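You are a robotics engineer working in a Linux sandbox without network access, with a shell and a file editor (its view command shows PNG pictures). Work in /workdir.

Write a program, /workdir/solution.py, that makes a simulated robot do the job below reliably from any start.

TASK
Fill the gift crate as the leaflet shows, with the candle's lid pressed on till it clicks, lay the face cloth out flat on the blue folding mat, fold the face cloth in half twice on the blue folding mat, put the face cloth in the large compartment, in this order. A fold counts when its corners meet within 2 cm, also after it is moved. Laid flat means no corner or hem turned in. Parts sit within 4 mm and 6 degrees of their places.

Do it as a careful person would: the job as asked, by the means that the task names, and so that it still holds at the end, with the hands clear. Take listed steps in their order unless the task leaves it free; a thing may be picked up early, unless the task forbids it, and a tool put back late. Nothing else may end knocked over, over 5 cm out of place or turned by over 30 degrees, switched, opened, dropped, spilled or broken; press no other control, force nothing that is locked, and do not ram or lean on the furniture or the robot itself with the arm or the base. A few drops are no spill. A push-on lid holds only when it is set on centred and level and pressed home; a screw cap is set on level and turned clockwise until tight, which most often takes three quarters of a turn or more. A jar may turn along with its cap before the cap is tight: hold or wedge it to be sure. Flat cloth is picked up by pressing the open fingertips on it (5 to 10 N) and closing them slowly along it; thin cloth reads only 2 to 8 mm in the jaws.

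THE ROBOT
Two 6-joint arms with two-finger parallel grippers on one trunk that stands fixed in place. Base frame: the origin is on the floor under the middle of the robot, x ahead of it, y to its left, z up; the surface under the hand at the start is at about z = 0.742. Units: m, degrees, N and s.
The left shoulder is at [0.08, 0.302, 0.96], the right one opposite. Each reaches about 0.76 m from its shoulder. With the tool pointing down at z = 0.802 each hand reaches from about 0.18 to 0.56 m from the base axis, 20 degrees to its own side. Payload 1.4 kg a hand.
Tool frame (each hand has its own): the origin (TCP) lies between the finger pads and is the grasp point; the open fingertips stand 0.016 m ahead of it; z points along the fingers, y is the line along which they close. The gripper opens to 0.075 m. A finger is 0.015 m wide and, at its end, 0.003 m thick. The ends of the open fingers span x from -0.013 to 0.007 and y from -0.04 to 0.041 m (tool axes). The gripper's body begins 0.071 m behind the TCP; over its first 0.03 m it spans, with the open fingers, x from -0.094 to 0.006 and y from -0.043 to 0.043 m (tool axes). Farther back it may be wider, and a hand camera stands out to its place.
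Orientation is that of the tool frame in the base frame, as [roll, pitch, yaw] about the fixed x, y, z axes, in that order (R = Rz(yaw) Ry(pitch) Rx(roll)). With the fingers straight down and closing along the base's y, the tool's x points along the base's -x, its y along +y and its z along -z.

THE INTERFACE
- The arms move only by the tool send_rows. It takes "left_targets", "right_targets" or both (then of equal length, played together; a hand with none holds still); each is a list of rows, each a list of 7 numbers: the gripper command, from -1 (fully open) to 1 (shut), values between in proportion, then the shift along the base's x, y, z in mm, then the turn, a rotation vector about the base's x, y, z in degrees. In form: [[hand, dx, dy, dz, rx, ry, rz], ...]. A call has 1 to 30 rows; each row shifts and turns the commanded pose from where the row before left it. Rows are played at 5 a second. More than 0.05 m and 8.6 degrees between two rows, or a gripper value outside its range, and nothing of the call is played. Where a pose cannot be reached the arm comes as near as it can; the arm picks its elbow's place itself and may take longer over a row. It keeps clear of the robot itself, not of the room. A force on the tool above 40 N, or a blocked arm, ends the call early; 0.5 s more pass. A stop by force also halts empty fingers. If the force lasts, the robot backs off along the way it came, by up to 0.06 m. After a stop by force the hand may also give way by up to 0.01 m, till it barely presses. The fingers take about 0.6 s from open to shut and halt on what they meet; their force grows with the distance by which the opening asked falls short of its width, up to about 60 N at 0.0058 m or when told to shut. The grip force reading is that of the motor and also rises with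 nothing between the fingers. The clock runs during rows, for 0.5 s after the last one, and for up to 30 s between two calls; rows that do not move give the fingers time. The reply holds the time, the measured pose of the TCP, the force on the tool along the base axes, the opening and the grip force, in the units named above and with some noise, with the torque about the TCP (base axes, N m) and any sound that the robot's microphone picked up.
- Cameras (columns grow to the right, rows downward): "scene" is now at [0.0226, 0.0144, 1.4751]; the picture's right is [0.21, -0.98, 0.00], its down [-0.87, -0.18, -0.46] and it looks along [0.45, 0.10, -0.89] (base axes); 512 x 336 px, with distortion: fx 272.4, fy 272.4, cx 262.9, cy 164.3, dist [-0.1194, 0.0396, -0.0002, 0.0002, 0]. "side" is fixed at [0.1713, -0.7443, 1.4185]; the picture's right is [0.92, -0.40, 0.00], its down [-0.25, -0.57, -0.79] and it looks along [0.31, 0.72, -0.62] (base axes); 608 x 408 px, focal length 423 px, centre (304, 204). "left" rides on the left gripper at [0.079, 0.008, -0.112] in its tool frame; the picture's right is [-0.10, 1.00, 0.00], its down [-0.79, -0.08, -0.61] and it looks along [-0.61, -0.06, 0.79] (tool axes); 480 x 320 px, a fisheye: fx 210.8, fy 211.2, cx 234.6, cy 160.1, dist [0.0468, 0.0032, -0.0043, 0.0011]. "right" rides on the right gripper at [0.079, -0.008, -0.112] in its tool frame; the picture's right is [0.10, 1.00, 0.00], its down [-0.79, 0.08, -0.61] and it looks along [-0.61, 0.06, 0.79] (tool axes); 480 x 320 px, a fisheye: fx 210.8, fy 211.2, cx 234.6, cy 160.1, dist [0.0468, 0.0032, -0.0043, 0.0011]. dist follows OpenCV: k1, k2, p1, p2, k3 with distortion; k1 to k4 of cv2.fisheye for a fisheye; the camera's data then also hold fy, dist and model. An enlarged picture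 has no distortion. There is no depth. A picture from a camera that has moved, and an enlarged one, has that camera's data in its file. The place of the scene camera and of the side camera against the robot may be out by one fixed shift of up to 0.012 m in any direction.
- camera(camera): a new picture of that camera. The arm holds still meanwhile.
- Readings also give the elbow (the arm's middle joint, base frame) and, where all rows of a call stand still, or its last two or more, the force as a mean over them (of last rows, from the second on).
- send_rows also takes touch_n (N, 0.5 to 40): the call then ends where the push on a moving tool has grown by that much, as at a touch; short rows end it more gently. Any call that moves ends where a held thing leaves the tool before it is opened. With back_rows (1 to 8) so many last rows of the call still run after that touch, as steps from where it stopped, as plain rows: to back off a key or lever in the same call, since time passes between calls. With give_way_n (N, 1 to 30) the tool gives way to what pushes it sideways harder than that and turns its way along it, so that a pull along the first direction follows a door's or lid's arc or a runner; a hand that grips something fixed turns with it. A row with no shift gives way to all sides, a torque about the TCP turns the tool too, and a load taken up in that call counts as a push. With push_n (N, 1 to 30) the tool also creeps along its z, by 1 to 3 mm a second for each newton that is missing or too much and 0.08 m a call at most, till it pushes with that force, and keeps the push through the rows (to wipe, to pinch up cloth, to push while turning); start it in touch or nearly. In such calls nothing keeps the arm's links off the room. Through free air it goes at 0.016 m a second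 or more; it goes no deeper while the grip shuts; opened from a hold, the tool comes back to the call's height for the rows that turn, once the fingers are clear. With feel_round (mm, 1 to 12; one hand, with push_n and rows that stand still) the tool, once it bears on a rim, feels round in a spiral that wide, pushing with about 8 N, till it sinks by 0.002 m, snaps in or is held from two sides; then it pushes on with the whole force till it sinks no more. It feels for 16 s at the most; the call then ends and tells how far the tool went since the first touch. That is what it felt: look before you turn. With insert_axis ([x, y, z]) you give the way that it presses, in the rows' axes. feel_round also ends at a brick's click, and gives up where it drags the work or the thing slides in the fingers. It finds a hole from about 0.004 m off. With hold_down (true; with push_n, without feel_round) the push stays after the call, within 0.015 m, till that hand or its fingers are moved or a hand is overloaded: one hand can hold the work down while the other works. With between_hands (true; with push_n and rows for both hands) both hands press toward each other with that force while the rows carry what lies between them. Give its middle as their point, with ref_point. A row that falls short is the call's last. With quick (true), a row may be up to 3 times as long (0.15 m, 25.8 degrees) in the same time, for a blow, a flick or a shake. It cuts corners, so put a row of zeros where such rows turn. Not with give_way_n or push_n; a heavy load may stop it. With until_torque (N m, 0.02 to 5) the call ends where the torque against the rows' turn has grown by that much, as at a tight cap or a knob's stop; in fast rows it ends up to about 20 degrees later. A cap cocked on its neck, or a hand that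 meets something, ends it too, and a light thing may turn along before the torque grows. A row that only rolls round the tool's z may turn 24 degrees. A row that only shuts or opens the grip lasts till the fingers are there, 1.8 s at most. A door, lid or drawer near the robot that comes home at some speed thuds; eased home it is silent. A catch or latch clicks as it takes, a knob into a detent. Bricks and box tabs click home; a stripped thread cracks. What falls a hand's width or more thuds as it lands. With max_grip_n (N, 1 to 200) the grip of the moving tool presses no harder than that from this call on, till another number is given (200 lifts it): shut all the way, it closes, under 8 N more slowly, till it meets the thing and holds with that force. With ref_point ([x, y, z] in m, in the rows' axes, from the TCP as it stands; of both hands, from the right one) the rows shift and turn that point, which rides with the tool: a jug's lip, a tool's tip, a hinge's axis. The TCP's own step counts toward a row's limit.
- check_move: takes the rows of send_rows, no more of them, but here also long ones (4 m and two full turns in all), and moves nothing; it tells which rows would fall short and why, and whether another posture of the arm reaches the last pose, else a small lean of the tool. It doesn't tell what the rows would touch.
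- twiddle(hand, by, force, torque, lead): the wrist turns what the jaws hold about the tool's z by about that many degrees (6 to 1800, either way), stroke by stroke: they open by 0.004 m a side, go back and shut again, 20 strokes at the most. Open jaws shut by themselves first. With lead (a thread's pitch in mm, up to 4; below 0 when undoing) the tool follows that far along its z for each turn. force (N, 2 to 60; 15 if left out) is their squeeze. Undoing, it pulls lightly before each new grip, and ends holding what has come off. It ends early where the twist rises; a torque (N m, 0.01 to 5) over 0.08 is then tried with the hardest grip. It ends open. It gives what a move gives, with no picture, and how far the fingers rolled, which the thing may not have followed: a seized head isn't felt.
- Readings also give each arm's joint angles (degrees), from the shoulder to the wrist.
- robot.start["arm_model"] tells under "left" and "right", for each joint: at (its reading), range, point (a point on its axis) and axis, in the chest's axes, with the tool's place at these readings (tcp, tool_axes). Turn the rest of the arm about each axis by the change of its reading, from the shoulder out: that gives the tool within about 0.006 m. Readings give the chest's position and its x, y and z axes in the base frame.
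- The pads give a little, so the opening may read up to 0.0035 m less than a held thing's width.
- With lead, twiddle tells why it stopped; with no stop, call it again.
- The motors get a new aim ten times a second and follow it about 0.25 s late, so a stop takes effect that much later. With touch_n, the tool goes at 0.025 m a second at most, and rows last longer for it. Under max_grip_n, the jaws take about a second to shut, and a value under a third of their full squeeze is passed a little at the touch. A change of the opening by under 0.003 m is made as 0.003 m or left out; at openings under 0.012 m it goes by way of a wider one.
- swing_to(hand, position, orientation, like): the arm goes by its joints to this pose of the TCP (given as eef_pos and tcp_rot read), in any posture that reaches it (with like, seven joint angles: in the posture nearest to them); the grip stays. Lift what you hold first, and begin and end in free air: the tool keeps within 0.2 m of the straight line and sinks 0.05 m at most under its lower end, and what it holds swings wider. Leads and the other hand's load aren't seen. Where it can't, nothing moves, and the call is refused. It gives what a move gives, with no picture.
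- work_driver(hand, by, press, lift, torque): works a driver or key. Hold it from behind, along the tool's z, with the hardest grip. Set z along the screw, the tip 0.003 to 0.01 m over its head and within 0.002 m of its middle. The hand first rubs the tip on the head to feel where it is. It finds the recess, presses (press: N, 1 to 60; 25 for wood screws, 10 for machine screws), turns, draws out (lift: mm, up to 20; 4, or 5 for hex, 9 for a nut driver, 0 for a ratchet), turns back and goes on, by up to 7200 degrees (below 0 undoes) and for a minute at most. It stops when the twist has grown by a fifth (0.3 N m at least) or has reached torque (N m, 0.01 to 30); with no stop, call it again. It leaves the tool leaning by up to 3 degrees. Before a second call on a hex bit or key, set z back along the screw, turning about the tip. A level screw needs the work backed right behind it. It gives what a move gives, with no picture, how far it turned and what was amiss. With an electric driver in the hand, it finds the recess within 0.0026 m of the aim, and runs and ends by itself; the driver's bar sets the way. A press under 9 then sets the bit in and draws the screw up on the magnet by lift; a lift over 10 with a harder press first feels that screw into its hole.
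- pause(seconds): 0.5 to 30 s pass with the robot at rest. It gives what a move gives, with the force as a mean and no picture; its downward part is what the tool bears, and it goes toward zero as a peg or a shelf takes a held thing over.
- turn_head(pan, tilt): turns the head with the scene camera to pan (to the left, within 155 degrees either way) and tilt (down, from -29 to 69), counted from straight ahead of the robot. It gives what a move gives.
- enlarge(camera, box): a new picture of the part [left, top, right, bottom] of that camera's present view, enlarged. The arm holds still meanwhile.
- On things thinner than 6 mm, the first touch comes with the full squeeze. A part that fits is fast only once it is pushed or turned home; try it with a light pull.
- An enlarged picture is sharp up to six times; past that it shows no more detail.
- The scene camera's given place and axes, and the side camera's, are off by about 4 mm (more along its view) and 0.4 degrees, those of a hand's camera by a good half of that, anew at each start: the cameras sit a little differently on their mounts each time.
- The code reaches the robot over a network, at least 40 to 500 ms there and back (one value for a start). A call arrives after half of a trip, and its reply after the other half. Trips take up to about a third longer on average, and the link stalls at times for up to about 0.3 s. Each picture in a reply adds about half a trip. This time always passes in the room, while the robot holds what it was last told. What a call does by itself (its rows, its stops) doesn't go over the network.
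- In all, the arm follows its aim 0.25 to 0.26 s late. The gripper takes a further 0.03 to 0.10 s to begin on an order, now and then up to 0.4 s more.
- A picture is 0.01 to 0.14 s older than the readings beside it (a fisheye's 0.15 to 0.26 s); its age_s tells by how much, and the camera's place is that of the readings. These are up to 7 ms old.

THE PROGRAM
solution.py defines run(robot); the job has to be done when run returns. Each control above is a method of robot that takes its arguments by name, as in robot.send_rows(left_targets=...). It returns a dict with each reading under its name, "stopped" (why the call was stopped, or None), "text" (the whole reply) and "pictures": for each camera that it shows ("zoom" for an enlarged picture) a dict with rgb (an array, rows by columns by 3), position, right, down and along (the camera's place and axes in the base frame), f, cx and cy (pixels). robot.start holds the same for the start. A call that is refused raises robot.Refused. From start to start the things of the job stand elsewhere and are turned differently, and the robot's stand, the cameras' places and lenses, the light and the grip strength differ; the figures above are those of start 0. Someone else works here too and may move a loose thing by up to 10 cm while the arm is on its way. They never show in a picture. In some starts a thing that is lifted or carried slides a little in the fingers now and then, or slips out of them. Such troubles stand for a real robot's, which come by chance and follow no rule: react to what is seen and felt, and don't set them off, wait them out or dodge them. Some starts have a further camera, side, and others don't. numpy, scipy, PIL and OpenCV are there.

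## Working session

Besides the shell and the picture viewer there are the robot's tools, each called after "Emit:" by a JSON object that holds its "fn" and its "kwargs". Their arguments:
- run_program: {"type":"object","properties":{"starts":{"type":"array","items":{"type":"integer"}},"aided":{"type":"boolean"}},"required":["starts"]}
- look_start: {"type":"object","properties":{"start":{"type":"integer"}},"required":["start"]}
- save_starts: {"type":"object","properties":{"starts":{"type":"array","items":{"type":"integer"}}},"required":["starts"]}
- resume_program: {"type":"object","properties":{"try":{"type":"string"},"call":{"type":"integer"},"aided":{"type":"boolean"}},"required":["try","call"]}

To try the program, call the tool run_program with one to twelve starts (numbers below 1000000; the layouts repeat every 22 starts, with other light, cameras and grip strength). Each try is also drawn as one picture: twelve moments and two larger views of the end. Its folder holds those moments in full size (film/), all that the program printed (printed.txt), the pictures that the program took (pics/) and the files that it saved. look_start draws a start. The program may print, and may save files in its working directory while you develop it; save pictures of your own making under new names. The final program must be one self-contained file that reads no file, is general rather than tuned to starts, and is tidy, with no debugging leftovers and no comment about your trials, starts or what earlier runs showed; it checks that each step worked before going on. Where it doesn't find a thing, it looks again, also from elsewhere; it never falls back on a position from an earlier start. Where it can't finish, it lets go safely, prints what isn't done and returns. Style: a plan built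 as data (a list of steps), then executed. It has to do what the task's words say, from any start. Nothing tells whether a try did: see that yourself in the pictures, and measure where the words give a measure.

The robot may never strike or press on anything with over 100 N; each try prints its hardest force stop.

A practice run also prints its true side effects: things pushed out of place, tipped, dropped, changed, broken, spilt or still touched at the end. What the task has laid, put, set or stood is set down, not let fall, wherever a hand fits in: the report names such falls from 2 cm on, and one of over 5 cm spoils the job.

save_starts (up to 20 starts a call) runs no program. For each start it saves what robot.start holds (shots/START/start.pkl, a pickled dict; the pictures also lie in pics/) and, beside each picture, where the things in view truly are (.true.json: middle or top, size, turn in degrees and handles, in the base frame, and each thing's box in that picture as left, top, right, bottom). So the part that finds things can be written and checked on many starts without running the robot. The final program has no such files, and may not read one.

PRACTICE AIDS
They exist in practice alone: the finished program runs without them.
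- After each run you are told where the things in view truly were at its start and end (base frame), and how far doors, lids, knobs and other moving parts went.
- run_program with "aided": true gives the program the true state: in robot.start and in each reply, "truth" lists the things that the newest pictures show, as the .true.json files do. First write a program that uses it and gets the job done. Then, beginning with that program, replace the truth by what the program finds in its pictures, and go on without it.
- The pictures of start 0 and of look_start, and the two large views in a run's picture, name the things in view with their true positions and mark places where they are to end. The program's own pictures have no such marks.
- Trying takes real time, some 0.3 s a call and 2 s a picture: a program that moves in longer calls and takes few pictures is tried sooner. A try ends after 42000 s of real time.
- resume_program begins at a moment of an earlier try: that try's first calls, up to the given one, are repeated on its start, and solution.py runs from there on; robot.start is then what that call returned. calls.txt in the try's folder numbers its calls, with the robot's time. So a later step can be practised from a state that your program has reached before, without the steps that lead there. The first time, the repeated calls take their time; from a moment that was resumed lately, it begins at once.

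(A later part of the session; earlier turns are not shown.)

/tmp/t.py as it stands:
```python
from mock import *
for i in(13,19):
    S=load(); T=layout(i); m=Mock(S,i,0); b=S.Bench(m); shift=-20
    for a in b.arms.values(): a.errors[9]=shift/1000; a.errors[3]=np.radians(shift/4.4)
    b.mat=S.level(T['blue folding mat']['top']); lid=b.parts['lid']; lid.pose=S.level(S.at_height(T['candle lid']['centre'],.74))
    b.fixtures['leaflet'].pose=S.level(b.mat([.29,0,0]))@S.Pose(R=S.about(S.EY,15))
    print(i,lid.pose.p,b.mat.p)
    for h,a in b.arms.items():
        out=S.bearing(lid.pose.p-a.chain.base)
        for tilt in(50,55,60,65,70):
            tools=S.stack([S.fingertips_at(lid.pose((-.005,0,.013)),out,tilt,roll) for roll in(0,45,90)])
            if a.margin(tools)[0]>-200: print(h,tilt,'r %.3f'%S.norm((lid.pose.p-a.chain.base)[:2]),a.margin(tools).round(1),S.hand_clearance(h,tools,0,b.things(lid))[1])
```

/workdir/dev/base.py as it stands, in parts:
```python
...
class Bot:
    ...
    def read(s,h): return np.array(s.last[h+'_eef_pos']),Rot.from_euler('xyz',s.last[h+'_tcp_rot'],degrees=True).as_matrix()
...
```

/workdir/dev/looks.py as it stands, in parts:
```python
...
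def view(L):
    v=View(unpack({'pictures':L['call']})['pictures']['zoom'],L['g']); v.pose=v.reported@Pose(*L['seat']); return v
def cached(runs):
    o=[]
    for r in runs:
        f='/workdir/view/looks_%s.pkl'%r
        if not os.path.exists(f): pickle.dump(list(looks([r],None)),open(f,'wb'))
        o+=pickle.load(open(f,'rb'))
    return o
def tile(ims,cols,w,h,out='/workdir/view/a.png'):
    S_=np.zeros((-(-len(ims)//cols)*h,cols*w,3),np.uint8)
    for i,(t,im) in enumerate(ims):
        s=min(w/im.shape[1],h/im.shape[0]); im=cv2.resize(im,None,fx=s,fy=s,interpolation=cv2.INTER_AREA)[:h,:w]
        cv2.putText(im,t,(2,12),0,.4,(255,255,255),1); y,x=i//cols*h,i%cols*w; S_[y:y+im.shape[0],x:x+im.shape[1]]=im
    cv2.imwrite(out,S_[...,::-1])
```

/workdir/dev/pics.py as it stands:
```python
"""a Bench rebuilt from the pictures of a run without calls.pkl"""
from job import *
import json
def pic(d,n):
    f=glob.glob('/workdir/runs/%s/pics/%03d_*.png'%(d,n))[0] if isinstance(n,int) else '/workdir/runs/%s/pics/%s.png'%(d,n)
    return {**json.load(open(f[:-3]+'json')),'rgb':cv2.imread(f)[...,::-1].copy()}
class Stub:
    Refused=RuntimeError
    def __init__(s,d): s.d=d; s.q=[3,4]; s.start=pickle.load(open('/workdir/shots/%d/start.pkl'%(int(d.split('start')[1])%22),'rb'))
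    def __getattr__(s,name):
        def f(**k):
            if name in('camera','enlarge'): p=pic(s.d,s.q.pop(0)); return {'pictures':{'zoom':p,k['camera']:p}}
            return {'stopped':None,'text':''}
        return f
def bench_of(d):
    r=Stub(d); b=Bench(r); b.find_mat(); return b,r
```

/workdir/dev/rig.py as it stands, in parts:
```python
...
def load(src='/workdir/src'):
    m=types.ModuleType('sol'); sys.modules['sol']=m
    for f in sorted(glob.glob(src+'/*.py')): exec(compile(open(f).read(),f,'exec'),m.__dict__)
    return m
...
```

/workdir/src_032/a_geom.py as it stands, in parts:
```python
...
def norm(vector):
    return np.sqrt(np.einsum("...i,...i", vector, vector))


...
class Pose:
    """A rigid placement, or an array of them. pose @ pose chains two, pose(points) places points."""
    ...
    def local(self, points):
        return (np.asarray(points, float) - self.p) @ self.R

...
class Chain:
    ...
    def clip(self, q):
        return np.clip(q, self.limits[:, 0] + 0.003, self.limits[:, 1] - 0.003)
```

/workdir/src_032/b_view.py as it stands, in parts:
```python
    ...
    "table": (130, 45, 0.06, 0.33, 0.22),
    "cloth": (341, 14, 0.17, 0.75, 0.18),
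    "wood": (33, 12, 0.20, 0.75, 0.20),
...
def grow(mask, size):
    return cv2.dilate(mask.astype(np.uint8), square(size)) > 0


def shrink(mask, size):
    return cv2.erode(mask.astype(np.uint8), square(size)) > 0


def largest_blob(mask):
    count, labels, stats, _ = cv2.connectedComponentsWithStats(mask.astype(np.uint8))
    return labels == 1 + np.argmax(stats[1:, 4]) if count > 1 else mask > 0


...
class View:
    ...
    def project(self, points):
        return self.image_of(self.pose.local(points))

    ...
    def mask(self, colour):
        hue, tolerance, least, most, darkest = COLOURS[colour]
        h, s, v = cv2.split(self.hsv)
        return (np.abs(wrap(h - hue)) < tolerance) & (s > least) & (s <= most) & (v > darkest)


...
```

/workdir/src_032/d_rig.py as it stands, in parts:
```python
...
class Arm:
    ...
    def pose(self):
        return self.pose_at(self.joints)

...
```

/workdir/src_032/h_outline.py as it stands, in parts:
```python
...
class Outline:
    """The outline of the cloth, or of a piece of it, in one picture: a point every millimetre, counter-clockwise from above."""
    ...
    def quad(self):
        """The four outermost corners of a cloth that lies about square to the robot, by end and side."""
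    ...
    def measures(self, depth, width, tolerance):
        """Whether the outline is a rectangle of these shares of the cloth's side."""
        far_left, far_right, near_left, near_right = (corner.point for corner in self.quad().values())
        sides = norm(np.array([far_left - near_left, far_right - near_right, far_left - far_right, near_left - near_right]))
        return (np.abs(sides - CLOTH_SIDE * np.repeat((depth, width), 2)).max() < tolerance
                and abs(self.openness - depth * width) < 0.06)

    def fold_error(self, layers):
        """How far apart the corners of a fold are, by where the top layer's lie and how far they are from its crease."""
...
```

```bash
cd /workdir && df -h . | tail -1; cat dev/looks.py; ls dev/*.pkl /tmp/*.pkl 2>/dev/null | head -20; grep -l "1016" dev/*.py
```

```text
/dev/vda        252G   41G   41G  50% /
"""all head looks at the cloth, with truth"""
from land import *
def looks(runs,steps=('SP','FO1','FO2','ST')):
    for run in runs:
      for d in dirs(run):
        try: f=open('/workdir/runs/'+d.replace('_','_start')+'/outlines.pkl','rb')
        except OSError: continue
        O={}
        while True:
            try: o=pickle.load(f); O[o[0]]=o
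            except Exception: break
        C=None
        for n,step,k,c in events(d):
            if k=='look' and n in O and (not steps or step in steps):
                C=C or calls('/workdir/runs/'+d.replace('_','_start')); _,pts,g,seat,mat=O[n]
                if 'zoom' not in C[n][2]['pictures']: continue
                yield dict(d=d,n=n,step=step,c=c,call=C[n][2]['pictures'],g=g,seat=seat,mat=mat)
def view(L):
    v=View(unpack({'pictures':L['call']})['pictures']['zoom'],L['g']); v.pose=v.reported@Pose(*L['seat']); return v
def cached(runs):
    o=[]
    for r in runs:
        f='/workdir/view/looks_%s.pkl'%r
        if not os.path.exists(f): pickle.dump(list(looks([r],None)),open(f,'wb'))
        o+=pickle.load(open(f,'rb'))
    return o
def tile(ims,cols,w,h,out='/workdir/view/a.png'):
    S_=np.zeros((-(-len(ims)//cols)*h,cols*w,3),np.uint8)
    for i,(t,im) in enumerate(ims):
        s=min(w/im.shape[1],h/im.shape[0]); im=cv2.resize(im,None,fx=s,fy=s,interpolation=cv2.INTER_AREA)[:h,:w]
        cv2.putText(im,t,(2,12),0,.4,(255,255,255),1); y,x=i//cols*h,i%cols*w; S_[y:y+im.shape[0],x:x+im.shape[1]]=im
    cv2.imwrite(out,S_[...,::-1])
/tmp/pinch.pkl
/tmp/tracks.pkl
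dev/cal.pkl
dev/err35.pkl
dev/lagfit.pkl
dev/t.py
```

```bash
cd /workdir && cat dev/t.py; sed -n 1,40p dev/land.py
```

```text
from pics import *
for s in (1012,1013,1015,1016,1017,1018,1021,1025,1031,1032):
    d='032_start%d'%s; b,r=bench_of(d); N=sorted(int(os.path.basename(f)[:3]) for f in glob.glob('/workdir/runs/%s/pics/*_scene.png'%d))[-3:]; out=[]
    for n,L in zip(N,(2,4,4)):
        v=b.rig.place_camera('scene',View(pic(d,n+1),b.rig.gains['scene'])); o=Outline(v,MAT_Z+L*.002); t=o.top().quad(); w=o.quad()
        out.append('%.0f'%(1000*o.fold_error(L))+str([(1000*(t['near',h].point-w['near',h].point)[:2]).round().astype(int).tolist() for h in HANDS[:4//L]])+' len %s'%[round(1000*norm(t[a].point-t[c].point)) for a,c in([(('near',h),('far',h)) for h in HANDS] if L==2 else [(('near','left'),('far','left')),(('near','left'),('near','right'))])])
    print(s,' | '.join(out))
"""land.py: how well shift_in finds the lower layer at the end of a fold's carry"""
from tr import *
import re,ast
def state(d,n):
    fs=sorted((int(f.split('_')[-1][:-4]),f) for f in glob.glob('/workdir/runs/'+d.replace('_','_start')+'/state_*.pkl'))
    return pickle.load(open([f for k,f in fs if k<=n][-1],'rb'))[0]
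def view_at(d,n,b):
    c=run_calls(d)[n]; cam=c[1]['camera']; v=View(list(unpack(c[2])['pictures'].values())[0],b.rig.gains[cam]); a=b.arms.get(cam)
    if a: a.reading=v.reported@a.nominal_mount.inv(); a.sense*=0
    return b.rig.place_camera(cam,v)
def events(d):
    step=''
    for l in open('/workdir/runs/'+d.replace('_','_start')+'/log.txt'):
        m=re.match(r'\[(\d+) \d+s\] +(\w+) ?(.*)',l)
        if not m: continue
        n,tag,rest=m.groups()
        if tag in('SPREAD','FOLD','STOW'): step=tag[:2]+rest
        if tag=='CLOTH': yield int(n),step,rest.split()[0],np.array(ast.literal_eval(re.search(r'\[\[.*\]\]',rest).group()))
def dirs(run): return [run+'_'+d.split('start')[-1] for d in sorted(glob.glob('/workdir/runs/%s_start*'%run))]
if __name__=='__main__':
  for d in dirs(sys.argv[1]):
    out=[]
    for n,step,k,c in events(d):
        if k=='look': n0,c0=n,c
        if k=='carried' and step[:2]=='FO':
            b=state(d,n); f=Folder(b); L=int(step[2]); o=f.outline=Outline(view_at(d,n0,b),MAT_Z+L*.002); q=o.quad()
            for m,nip in([(n-1,corner_nip(q['near','left'],0)),(n,corner_nip(q['near','right'],0))] if L==1 else [(n,f.side_nip('left',.084,.034,2))]):
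                j=np.argmin(norm(c0-1000*b.mat.local(nip.edge))); s=o.shift_in(view_at(d,m,b),o.stretch(nip.edge,nip.inward,nip.bite-.008),.024)
                out.append('%s %s'%((c-c0)[j,:2],None if s is None else (s[:2]*1000-(c-c0)[j,:2]).round().astype(int)))
    print(d,' | '.join(out))
```

```bash
cd /workdir/dev && cat > feat.py <<'E'
from looks import *
K=(('near','left'),('near','right'),('far','right'),('far','left'))
R=[]
for run in sys.argv[1:]:
  order=None;prev=None
  for L in cached([run]):
    c=L['c']; v=view(L); mat=Pose(*L['mat'])
    if prev!=L['d']: order=None; f1=None; f2=None
    prev=L['d']
    try: o=Outline(v,MAT_Z+.004)
    except Failed: continue
    n=1 if o.openness>.9 else 2 if o.measures(.5,1,.024) else 4 if .2<o.openness<.36 and L['step']!='SP' else 0
    if n==1: order=[np.argmax(c[:,:2]@u) for u in((-1,1),(-1,-1),(1,-1),(1,1))]
    if not n or order is None: continue
    o=Outline(v,MAT_Z+.002*n); t=o.top()
    q,tq=[np.array([1000*mat.local(x.quad()[k].point)[:2] for k in K]) for x in(o,t)]
    r=dict(d=L['d'],n=L['n'],layers=n,step=L['step'],q=q,t=tq,c=c[order],open=o.openness,topen=t.openness,err=1000*o.fold_error(n) if n>1 else 0,cam=1000*mat.local(v.pose.p),tz=1000*(t.points[0,2]-MAT_Z),f1=f1,f2=f2,op=np.float32(1000*mat.local(o.points)),tp=np.float32(1000*mat.local(t.points)))
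    if n==2: f1=r
    if n==4 and L['step']=='FO2': f2=r
    R.append(r)
pickle.dump(R,open('/workdir/view/feat.pkl','wb')); print(len(R),sum(r['layers']==4 for r in R))
E
time python3 feat.py 022 023 024 029 030 031 033 2>&1 | tail -5
```

```text
338 146
real	0m12.278s
user	0m11.581s
sys	0m0.587s
```

```bash
cd /workdir/dev && cat > t.py <<'E'
import pickle,numpy as np
R=pickle.load(open('/workdir/view/feat.pkl','rb')); norm=lambda x:np.linalg.norm(x,axis=-1)
f=lambda v:','.join('%d'%round(x) for x in v).ljust(7)
rows=[]
for r in R:
    if r['layers']!=4 or r['d'][:3]<'029': continue
    A,B,C,D=r['c'][:,:2]; q,t=r['q'],r['t']
    pairs=max(norm(A-B),norm(C-D),norm(A-D),norm(B-C)); al=max(pairs,norm(A-C),norm(B-D))
    sd=lambda x:norm(x-np.roll(x,-1,0))
    rows.append((al,'%s %s %2.0f/%2.0f e%2.0f B %s C %s D %s t-q %s lt %s lq %s'%(r['d'],r['step'][:3].ljust(3),al,pairs,r['err'],f(B-A),f(C-A),f(D-A),f(t[0]-q[0]),f(sd(t)),f(sd(q)))))
rows.sort(reverse=True)
for a,s in rows[:45]: print(s)
print(len(rows),np.percentile([a for a,s in rows],[10,25,50,75,90]))
E
python3 t.py
```

```text
033_401 ST  201/194 e79 B 35,-191 C 16,-18  D -4,6    t-q 56,-38  lt 130,11,100,76 lq 198,88,141,136
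033_406 ST  139/128 e104 B -2,128  C 3,139   D 25,62   t-q -4,-10  lt 193,126,179,107 lq 205,137,183,104
033_406 ST  62/58 e41 B 28,47   C 33,53   D 36,46   t-q 2,-6    lt 154,127,124,131 lq 161,142,130,136
033_406 ST  60/60 e42 B 27,47   C 29,53   D 38,46   t-q 1,-4    lt 154,129,129,131 lq 161,141,131,141
030_352 ST  48/47 e21 B 14,30   C 17,45   D 17,44   t-q 1,-16   lt 141,126,119,139 lq 163,132,127,145
033_417 ST  45/45 e16 B 0,45    C 5,40    D 21,36   t-q -3,-2   lt 138,114,112,121 lq 143,123,116,125
033_401 ST  44/39 e43 B 25,-30  C 27,-10  D 11,12   t-q 30,-31  lt 110,125,105,131 lq 140,139,145,141
033_417 ST  42/42 e22 B 18,10   C 24,8    D 41,11   t-q 24,8    lt 133,133,109,115 lq 121,144,114,145
029_351 ST  40/40 e19 B 6,22    C 14,36   D 18,36   t-q -4,-14  lt 139,129,123,140 lq 156,137,126,143
033_417 ST  38/38 e15 B 14,22   C 17,17   D 37,9    t-q 6,2     lt 137,131,103,118 lq 139,145,104,129
033_417 ST  36/36 e12 B 10,17   C 16,15   D 32,16   t-q -4,-1   lt 135,119,114,123 lq 139,128,117,125
033_417 ST  36/36 e11 B 10,17   C 16,15   D 32,16   t-q -4,-2   lt 135,118,115,123 lq 139,127,118,125
033_397 ST  33/33 e29 B 31,12   C 24,22   D 11,18   t-q 26,-8   lt 134,124,106,109 lq 137,141,111,143
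033_401 ST  32/28 e35 B 7,-27   C 13,-12  D 7,5     t-q 9,-30   lt 111,129,109,139 lq 142,139,146,135
033_406 ST  28/24 e14 B 17,13   C 19,21   D 19,14   t-q 0,-9    lt 137,125,125,134 lq 147,136,129,141
030_358 FO2 28/19 e32 B 13,-3   C -3,7    D -15,-2  t-q 32,-2   lt 125,119,129,120 lq 119,139,131,157
029_330 ST  27/27 e44 B -23,15  C -19,17  D -15,20  t-q -2,-6   lt 128,129,60,158 lq 146,135,108,132
029_346 ST  26/19 e26 B -1,-19  C -4,-11  D -1,7    t-q 3,-22   lt 119,132,110,131 lq 145,139,141,127
033_417 ST  25/25 e21 B 13,2    C 23,4    D 25,-2   t-q 21,1    lt 125,135,110,128 lq 124,146,115,154
033_411 ST  24/19 e17 B 5,-18   C 10,-2   D 8,6     t-q 13,-14  lt 120,127,105,131 lq 137,138,110,147
033_412 ST  23/23 e30 B 23,2    C 20,5    D 10,10   t-q 31,3    lt 130,126,103,109 lq 125,144,102,144
030_355 ST  21/15 e12 B 6,2     C 16,13   D 10,9    t-q 12,-2   lt 127,128,114,134 lq 129,134,120,153
031_386 FO2 20/19 e 8 B -9,10   C -2,20   D 7,3     t-q -1,-9   lt 133,135,130,133 lq 146,144,133,133
029_335 ST  20/14 e19 B -5,-13  C -4,-2   D 1,6     t-q -1,-23  lt 118,136,87,140 lq 148,137,98,140
029_331 ST  19/17 e 8 B 2,2     C 11,16   D 10,8    t-q 7,-7    lt 126,129,118,144 lq 137,141,121,156
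033_401 FO2 19/14 e 9 B -11,-9  C -10,4   D 4,3     t-q -2,-12  lt 127,139,129,135 lq 143,143,134,138
031_382 ST  19/18 e21 B 6,-11   C 19,2    D 7,3     t-q 11,-14  lt 122,130,115,138 lq 136,142,136,135
029_330 FO2 19/19 e15 B 11,15   C 8,15    D 3,7     t-q 4,-1    lt 137,133,133,125 lq 142,140,137,132
029_340 FO2 18/16 e15 B -1,10   C 4,18    D 4,2     t-q -2,-7   lt 137,139,131,134 lq 146,146,134,135
033_414 ST  18/17 e30 B 3,-4    C 18,3    D 4,-6    t-q 11,-5   lt 128,133,111,124 lq 130,146,136,111
033_417 FO2 18/13 e 5 B -9,-5   C -6,3    D 7,3     t-q -3,-8   lt 129,137,124,132 lq 138,142,131,138
033_411 ST  18/16 e14 B -13,-9  C -6,3    D -5,7    t-q -3,-17  lt 122,131,115,127 lq 141,142,116,129
029_340 ST  18/14 e12 B -5,13   C 5,17    D 5,4     t-q -3,-1   lt 135,136,127,145 lq 140,143,131,147
030_357 ST  17/15 e19 B 11,-2   C 14,10   D 12,9    t-q 16,-9   lt 123,130,111,139 lq 137,139,119,160
033_417 ST  17/11 e12 B -8,3    C -2,7    D 9,5     t-q 9,-4    lt 124,134,120,127 lq 128,144,123,141
033_403 ST  17/11 e39 B -1,7    C 6,16    D 4,9     t-q -6,-13  lt 131,124,107,112 lq 147,139,140,77
031_384 ST  17/17 e15 B -10,1   C 3,12    D 6,6     t-q -8,-17  lt 125,131,116,139 lq 147,142,124,140
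033_414 FO2 17/17 e 8 B -1,-12  C 7,3     D 5,-5    t-q 2,-12   lt 123,139,125,135 lq 138,141,131,141
031_392 FO2 17/15 e17 B 5,-8    C -5,3    D -10,0   t-q 17,-7   lt 128,125,125,125 lq 137,131,131,146
033_396 ST  17/13 e22 B -1,-4   C 2,3     D 6,11    t-q -2,-16  lt 123,126,116,121 lq 139,138,144,109
031_387 ST  16/15 e12 B -1,3    C 10,13   D 9,12    t-q -5,-15  lt 128,131,121,145 lq 148,144,124,147
033_397 ST  16/16 e16 B 12,-4   C 1,8     D 5,7     t-q 11,-15  lt 129,120,125,102 lq 141,138,123,124
030_371 ST  16/14 e13 B -7,1    C -7,4    D 4,13    t-q -5,-16  lt 128,132,119,134 lq 149,141,124,139
030_356 ST  16/15 e10 B -1,2    C 6,15    D 5,12    t-q -1,-14  lt 127,128,123,136 lq 144,139,125,146
031_386 ST  16/16 e13 B -8,2    C 1,15    D 3,6     t-q -10,-13 lt 127,137,119,143 lq 147,140,126,138
103 [ 9.87908624 12.         14.4222051  19.15717294 35.77708764]
```

```bash
cd /workdir/dev && cat > t2.py <<'E'
from looks import *
ims=[]
for L in cached(['030','031']):
    if L['step']!='ST' or L['d'] not in('030_355','031_382','031_384','031_387','030_357','030_371','031_386','030_356','030_352'): continue
    v=view(L); mat=Pose(*L['mat']); p=v.project(mat(L['c']/1000)); m=p.mean(0).astype(int); h=70
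    im=np.uint8(np.clip(v.rgb,0,1)*255); im=cv2.copyMakeBorder(im,h,h,h,h,0)[m[1]:m[1]+2*h,m[0]:m[0]+2*h]; im=cv2.resize(im,None,fx=3,fy=3,interpolation=cv2.INTER_CUBIC)
    for x in p: cv2.circle(im,tuple(((x-m+h)*3).astype(int).tolist()),3,(0,255,0),1)
    ims.append((L['d']+' %.1f px/mm'%(v.focal[0]/850),im))
tile(ims,3,420,420)
E
python3 t2.py
```

```text
(no output)
```

View /workdir/view/a.png

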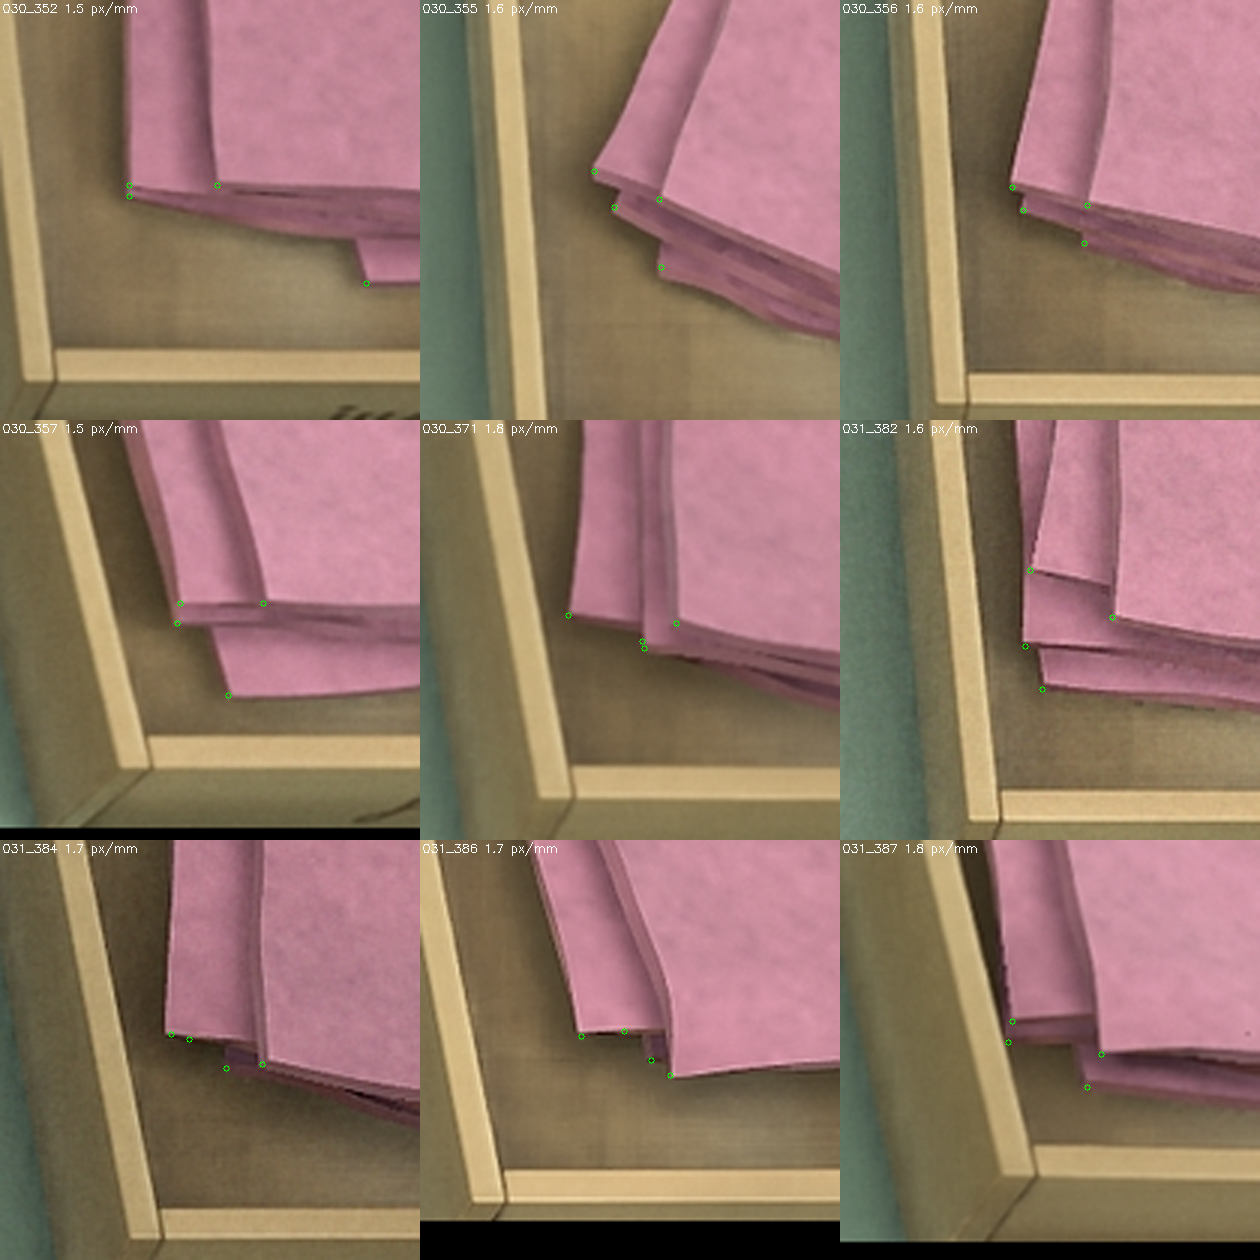

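```bash
cd /workdir/dev && cat > t.py <<'E'
import pickle,numpy as np,sys
from scipy import ndimage
R=pickle.load(open('/workdir/view/feat.pkl','rb')); norm=lambda x:np.linalg.norm(x,axis=-1)
def onz(p,cam,z): return cam+(p-cam)*((z-cam[2])/(p[...,2:]-cam[2]))
def turning(P,a,b):
    ah=lambda k:np.roll(P,-k,0); u,v=ah(-a)-ah(-b),ah(b)-ah(a); return (np.degrees(np.arctan2(v[:,1],v[:,0])-np.arctan2(u[:,1],u[:,0]))+180)%360-180
def est(r,sc=3,th=28,zl=11,zt=22):
    fl=3*(r['q'][0,1]<-150); P=onz(r['op'],r['cam'],zl+fl); T=onz(r['tp'],r['cam'],zt+fl); B=T[np.argmax(T@(-1,1,0))]
    t=turning(P,0,sc); k=(t==ndimage.maximum_filter1d(t,5,mode='wrap'))&(t>th)&(norm((P-B)[:,:2])<65)
    k[np.argmax(P@(-1,1,0))]=True
    tips=P[k]; own=norm(onz(tips,r['cam'],zt+fl)-B)<4
    X=np.r_[tips[~own],[B]][:,:2]; return norm(X[:,None]-X).max(),len(X),B[:2]-r['c'][1,:2]
rows=[]
for r in R:
    if r['layers']!=4: continue
    c=r['c'][:,:2]; rows.append((norm(c[:,None]-c).max(),r['err'],*est(r),r))
rows.sort(key=lambda x:-x[0])
if __name__=='__main__':
  for st in('FO2','ST'):
    print(st,' '.join('%.0f:%.0f/%.0f'%x[:3] for x in rows if x[-1]['step']==st and x[0]<70))
    print(np.median([x[4] for x in rows if x[-1]['step']==st],0),np.median([x[-1]['c'][:,2] for x in rows if x[-1]['step']==st],0))
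E
python3 t.py
```

```text
FO2 41:19/42 39:13/19 35:25/36 35:20/36 34:29/37 33:24/35 32:20/26 30:15/10 30:22/9 28:32/30 28:10/27 28:24/28 27:21/0 27:23/7 24:21/26 24:12/17 23:16/20 23:14/19 22:21/26 22:17/22 21:19/25 21:13/18 20:11/23 20:8/10 19:9/13 19:14/22 19:15/21 19:15/21 18:15/21 18:13/22 18:5/10 17:17/18 17:8/22 16:12/16 16:10/15 16:12/16 15:11/17 14:10/16 14:5/15 14:13/8 14:15/15 13:12/14 13:10/10 13:17/11 13:8/13 13:14/17 13:8/12 13:8/12 12:10/11 12:14/18 12:8/12 12:6/14 12:16/13 11:12/13 11:4/11 11:11/14 11:8/15 11:9/13 11:7/15 10:11/11 10:9/13 10:7/11 9:6/10 9:13/13 9:6/8 9:6/12 9:7/10 8:10/9 8:11/15 6:13/10
[ 1.48449829 -0.26390205] [ 3. 22. 14.  9.]
ST 63:24/57 62:41/63 60:42/61 50:28/34 50:24/35 48:21/46 47:26/37 45:16/47 44:43/46 43:28/44 42:22/71 40:19/38 39:22/38 38:15/5 36:12/22 36:11/21 33:29/46 32:35/35 32:16/25 29:23/29 28:14/32 27:44/11 27:19/21 26:26/50 25:11/25 25:21/26 24:17/23 23:30/76 21:12/23 20:16/22 20:20/20 20:12/82 20:19/21 19:8/19 19:21/17 18:30/29 18:14/33 18:12/57 17:19/16 17:12/38 17:39/16 17:15/77 17:7/12 17:22/18 16:12/15 16:13/16 16:16/24 16:6/17 16:10/47 16:6/17 16:13/16 15:22/57 14:14/71 14:10/15 14:8/13 14:11/31 14:14/77 13:12/15 13:13/72 13:13/11 13:9/71 13:10/16 13:12/13 12:19/18 12:14/18 11:7/12 11:7/12 11:13/59 11:9/33 11:13/38 10:12/10 10:10/13 9:11/9
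[ 2.35471216 -1.77560512] [ 7. 27. 18. 11.]
```

```bash
cd /workdir/dev && python3 - <<'E'
import re
s=open('t.py').read()
s=s.replace("&(norm((P-B)[:,:2])<65)","&(norm((P-B)[:,:2])<55)&(np.abs(np.degrees(np.arctan2(*(np.roll(P,-sc,0)-np.roll(P,sc,0))[:,1::-1].T))+135)<32)")
open('t.py','w').write(s)
E
python3 t.py; cat > t2.py <<'E'
from looks import *
from t import rows
bad={(x[-1]['d'],x[-1]['n']):x for x in rows if abs(min(x[0],30)-min(x[2],30))>8}
ims=[]
for L in cached(['022','023','024','029','030','031','033']):
    x=bad.get((L['d'],L['n']))
    if not x: continue
    v=view(L); mat=Pose(*L['mat']); p=v.project(mat(L['c']/1000)); m=p.mean(0).astype(int); h=90
    im=np.uint8(np.clip(v.rgb,0,1)*255); im[v.mask('cloth')&~shrink(v.mask('cloth'),3)]=255; im=cv2.copyMakeBorder(im,h,h,h,h,0)[m[1]:m[1]+2*h,m[0]:m[0]+2*h]; im=cv2.resize(im,None,fx=2,fy=2,interpolation=cv2.INTER_CUBIC)
    for q in p: cv2.circle(im,tuple(((q-m+h)*2).astype(int).tolist()),3,(0,255,0),1)
    ims.append((L['d']+' %s %.0f/%.0f'%(L['step'],x[0],x[2]),im))
tile(ims[:20],5,260,260)
E
python3 t2.py
```

```text
FO2 41:19/42 39:13/19 35:25/36 35:20/36 34:29/37 33:24/35 32:20/26 30:15/10 30:22/9 28:32/30 28:10/27 28:24/28 27:21/0 27:23/7 24:21/26 24:12/17 23:16/20 23:14/19 22:21/26 22:17/22 21:19/25 21:13/18 20:11/23 20:8/10 19:9/13 19:14/22 19:15/21 19:15/21 18:15/21 18:13/22 18:5/10 17:17/18 17:8/22 16:12/16 16:10/15 16:12/16 15:11/17 14:10/16 14:5/15 14:13/8 14:15/15 13:12/14 13:10/10 13:17/11 13:8/13 13:14/17 13:8/12 13:8/12 12:10/11 12:14/18 12:8/12 12:6/14 12:16/13 11:12/13 11:4/11 11:11/14 11:8/15 11:9/13 11:7/15 10:11/11 10:9/13 10:7/11 9:6/10 9:13/13 9:6/8 9:6/12 9:7/10 8:10/9 8:11/15 6:13/10
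[ 1.48449829 -0.26390205] [ 3. 22. 14.  9.]
ST 63:24/50 62:41/7 60:42/5 50:28/34 50:24/35 48:21/46 47:26/37 45:16/47 44:43/46 43:28/44 42:22/25 40:19/38 39:22/38 38:15/5 36:12/22 36:11/21 33:29/35 32:35/35 32:16/25 29:23/29 28:14/32 27:44/5 27:19/21 26:26/20 25:11/25 25:21/26 24:17/23 23:30/29 21:12/23 20:16/22 20:20/20 20:12/20 20:19/21 19:8/19 19:21/17 18:30/29 18:14/33 18:12/57 17:19/16 17:12/38 17:39/16 17:15/19 17:7/12 17:22/18 16:12/15 16:13/16 16:16/24 16:6/17 16:10/18 16:6/17 16:13/16 15:22/17 14:14/16 14:10/15 14:8/13 14:11/31 14:14/17 13:12/15 13:13/16 13:13/11 13:9/12 13:10/16 13:12/13 12:19/18 12:14/18 11:7/12 11:7/12 11:13/12 11:9/13 11:13/14 10:12/10 10:10/13 9:11/9
[ 2.35471216 -1.77560512] [ 7. 27. 18. 11.]
```

View /workdir/view/a.png

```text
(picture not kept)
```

```bash
cd /workdir/dev && sed -n 120,135p ../src/b_view.py && cat > t3.py <<'E'
from looks import *
for L in cached(['029','031']):
    if (L['d'],L['step']) not in(('029_340','ST'),('031_381','ST')): continue
    v=view(L); m=v.mask('cloth'); hole=shrink(grow(largest_blob(m),9),9)&~m
    print(L['d'],hole.sum(),np.percentile(v.hsv[hole],[10,50,90],0).round(2).tolist(), 'cloth',np.median(v.hsv[m],0).round(2))
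    ring=grow(m,13)&~grow(m,7); h=(v.hsv[ring][:,0]+180)%360-180; print(' ring hue',np.percentile(h,[1,5,25,50]).round())
    h=(v.hsv[hole][:,0]+180)%360-180; print(' hole hue',np.percentile(h,[5,25,50,75,95]).round())
E
python3 t3.py
```

```text
    def mask(self, colour):
        hue, tolerance, least, most, darkest = COLOURS[colour]
        h, s, v = cv2.split(self.hsv)
        return (np.abs(wrap(h - hue)) < tolerance) & (s > least) & (s <= most) & (v > darkest)


def meet_plane(camera, local_rays, z):
    rays = local_rays @ camera.R.T
    return camera.p + rays * ((z - camera.p[2]) / np.minimum(rays[..., 2:], -0.03))


def solve(residuals, scale, start=None, spread=1.0, rounds=8, usual=0.0):
    """Least squares that discounts residuals beyond `spread`; a parameter `scale` off `usual` costs one unit."""
    scale = np.asarray(scale, float)
    eye = np.eye(len(scale))
    x = np.zeros(len(scale)) if start is None else (start - usual) / scale
029_340 150 [[355.16, 0.29, 0.29], [356.06, 0.32, 0.37], [357.88, 0.36, 0.57]] cloth [343.3    0.3    0.76]
 ring hue [ 6. 18. 34. 37.]
 hole hue [-5. -5. -4. -3. -1.]
031_381 61 [[355.06, 0.27, 0.42], [355.39, 0.31, 0.5], [356.57, 0.34, 0.58]] cloth [343.54   0.3    0.83]
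 ring hue [-1. 10. 36. 37.]
 hole hue [-5. -5. -5. -4. -3.]
```

```bash
cd /workdir && sed -i 's/"cloth": (341, 14,/"cloth": (345, 18,/' src/b_view.py && cd dev && grep -n "src\|final" job.py | head -5; python3 feat.py 022 023 024 029 030 031 033 | tail -1; sed -i 's/<55)&/<85)\&/' t.py; python3 t.py
```

```text
338 146
FO2 41:19/42 39:13/19 35:25/36 35:20/36 34:29/37 33:24/35 32:20/26 30:15/10 30:22/9 28:32/30 28:11/27 28:24/28 27:21/0 27:23/7 24:21/26 24:12/17 23:16/20 23:14/19 22:21/26 22:17/22 21:19/25 21:13/18 20:11/23 20:8/10 19:9/13 19:14/22 19:15/21 19:15/21 18:15/21 18:13/22 18:5/10 17:17/18 17:8/22 16:12/16 16:10/15 16:12/16 15:11/17 14:10/16 14:5/15 14:13/8 14:15/15 13:12/14 13:10/10 13:17/11 13:8/13 13:14/17 13:8/12 13:8/12 12:10/11 12:14/18 12:8/12 12:6/14 12:16/13 11:12/13 11:4/11 11:11/13 11:8/15 11:9/13 11:7/15 10:11/11 10:9/13 10:7/11 9:6/10 9:13/13 9:6/8 9:6/12 9:7/10 8:10/9 8:11/15 6:13/10
[ 1.48485808 -0.26390205] [ 3. 22. 14.  9.]
ST 63:24/49 62:41/63 60:42/61 50:28/34 50:24/35 48:22/47 47:27/36 45:16/47 44:43/46 43:28/42 42:22/25 40:18/37 39:22/38 38:15/5 36:12/22 36:11/21 33:29/35 32:35/35 32:16/24 29:24/28 28:14/32 27:43/5 27:18/21 26:28/20 25:10/25 25:21/26 24:17/23 23:30/29 21:13/24 20:11/20 20:21/20 20:13/20 20:19/22 19:8/19 19:21/17 18:30/29 18:14/33 18:12/14 17:19/17 17:12/38 17:39/16 17:15/19 17:6/3 17:22/18 16:13/15 16:13/16 16:16/24 16:7/17 16:9/13 16:6/0 16:13/17 15:23/17 14:15/17 14:10/15 14:8/13 14:12/15 14:14/15 13:13/16 13:13/16 13:14/11 13:10/13 13:10/15 13:13/13 12:19/18 12:15/18 11:7/12 11:8/12 11:14/13 11:9/13 11:14/15 10:12/10 10:10/13 9:11/9
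[ 2.2869079  -1.61360737] [ 7. 27. 18. 11.]
```

```bash
cd /workdir/dev && cat > t3.py <<'E'
from t import *
unit=lambda v:v/norm(v)
for st in('FO2','ST'):
  o=[]
  for tr,old,tips,_,_,r in rows:
    if r['step']!=st or tr>70 or (tips>=23 and tr>20): continue
    q,t=r['q'],r['t']; A,B,C,D=r['c'][:,:2]
    near=2*norm(t[0]-t[1])+20-276; left=2*norm(t[0]-t[3])+10-276; oth=norm(t-q)[1:].max()
    if tr>17 or abs(near)>15 or left>10 or oth>22: o.append('%s %.0f tips %.0f near %.0f (%d) left %.0f (%d) own %.0f oth %s'%(r['d'],tr,tips,near,(B-A)[1],left,(C-B)[0],norm(t-q)[0],norm(t-q)[1:].round()))
  print(st); print('\n'.join(o))
E
python3 t3.py
```

```text
FO2
023_298 39 tips 19 near 15 (16) left -8 (9) own 17 oth [5. 3. 4.]
023_294 30 tips 10 near 19 (16) left 5 (6) own 9 oth [7. 3. 4.]
024_329 30 tips 9 near 28 (20) left -5 (4) own 8 oth [5. 4. 2.]
024_315 27 tips 0 near 27 (24) left -10 (2) own 2 oth [8. 3. 5.]
024_321 27 tips 7 near 27 (27) left -21 (-5) own 9 oth [10.  4.  3.]
023_293 24 tips 17 near -5 (-3) left 4 (4) own 16 oth [7. 4. 5.]
023_302 23 tips 20 near -13 (-21) left -6 (-2) own 20 oth [ 3.  5. 11.]
022_283 23 tips 19 near 5 (10) left 0 (11) own 18 oth [6. 5. 4.]
023_286 22 tips 22 near -1 (3) left 6 (7) own 21 oth [3. 4. 5.]
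022_265 21 tips 18 near 4 (8) left 4 (10) own 17 oth [4. 4. 3.]
031_386 20 tips 10 near 9 (10) left -0 (7) own 9 oth [7. 4. 3.]
033_401 19 tips 13 near -1 (-9) left 3 (1) own 13 oth [4. 5. 8.]
024_313 19 tips 22 near 17 (13) left -16 (-4) own 10 oth [2. 5. 4.]
023_303 19 tips 21 near -3 (-10) left -1 (5) own 19 oth [3. 4. 7.]
029_330 19 tips 21 near 18 (15) left -16 (-3) own 4 oth [6. 3. 4.]
029_340 18 tips 21 near 18 (10) left 1 (5) own 7 oth [5. 4. 3.]
024_308 18 tips 22 near 16 (12) left -1 (-3) own 6 oth [4. 4. 4.]
033_417 18 tips 10 near 2 (-5) left -3 (3) own 9 oth [4. 5. 9.]
024_324 14 tips 8 near 15 (8) left -7 (-6) own 8 oth [4. 5. 4.]
029_342 13 tips 11 near 17 (7) left -29 (-10) own 12 oth [2. 3. 8.]
ST
033_417 38 tips 5 near 18 (22) left -31 (3) own 6 oth [10.  4.  6.]
033_417 36 tips 22 near 14 (17) left -21 (6) own 4 oth [5. 6. 6.]
033_417 36 tips 21 near 14 (17) left -21 (6) own 4 oth [5. 5. 6.]
029_330 27 tips 5 near -0 (15) left 50 (4) own 5 oth [14.  7. 47.]
023_293 27 tips 21 near 11 (3) left 17 (15) own 21 oth [ 4.  4. 11.]
029_346 26 tips 20 near -17 (-19) left -2 (-3) own 22 oth [ 7.  2. 32.]
023_303 20 tips 20 near -3 (-7) left 16 (9) own 15 oth [5. 3. 8.]
024_324 20 tips 20 near 25 (18) left 3 (-5) own 8 oth [7. 4. 7.]
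023_302 20 tips 20 near -8 (-9) left 10 (6) own 17 oth [ 6.  7. 16.]
029_335 20 tips 22 near -20 (-13) left 15 (1) own 23 oth [ 9.  3. 10.]
029_331 19 tips 19 near -4 (2) left 23 (9) own 10 oth [7. 8. 4.]
031_382 19 tips 17 near -12 (-11) left 10 (13) own 19 oth [ 8.  5. 25.]
033_414 18 tips 29 near 1 (-4) left -18 (15) own 12 oth [10.  4. 34.]
033_411 18 tips 33 near -13 (-9) left -13 (7) own 18 oth [6. 5. 5.]
029_340 18 tips 14 near 14 (13) left 24 (10) own 3 oth [6. 6. 5.]
030_357 17 tips 17 near -10 (-2) left 13 (3) own 19 oth [8. 6. 5.]
033_417 17 tips 38 near -8 (3) left -12 (6) own 10 oth [8. 4. 5.]
033_403 17 tips 16 near 5 (7) left -42 (7) own 14 oth [ 8.  7. 43.]
031_384 17 tips 19 near -5 (1) left 13 (13) own 19 oth [8. 8. 6.]
022_265 17 tips 3 near 4 (7) left 12 (9) own 6 oth [6. 5. 6.]
033_396 17 tips 18 near -10 (-4) left -25 (3) own 16 oth [ 8.  6. 26.]
031_387 16 tips 15 near 1 (3) left 23 (11) own 17 oth [8. 7. 5.]
023_287 16 tips 17 near 1 (-4) left 20 (6) own 11 oth [5. 5. 6.]
031_386 16 tips 17 near -3 (2) left 19 (9) own 17 oth [9. 7. 6.]
030_366 15 tips 17 near -13 (-10) left 0 (1) own 20 oth [ 8.  7. 27.]
031_375 13 tips 13 near -2 (-2) left 15 (7) own 14 oth [9. 7. 7.]
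029_337 11 tips 12 near 3 (4) left 15 (3) own 7 oth [9. 6. 5.]
```

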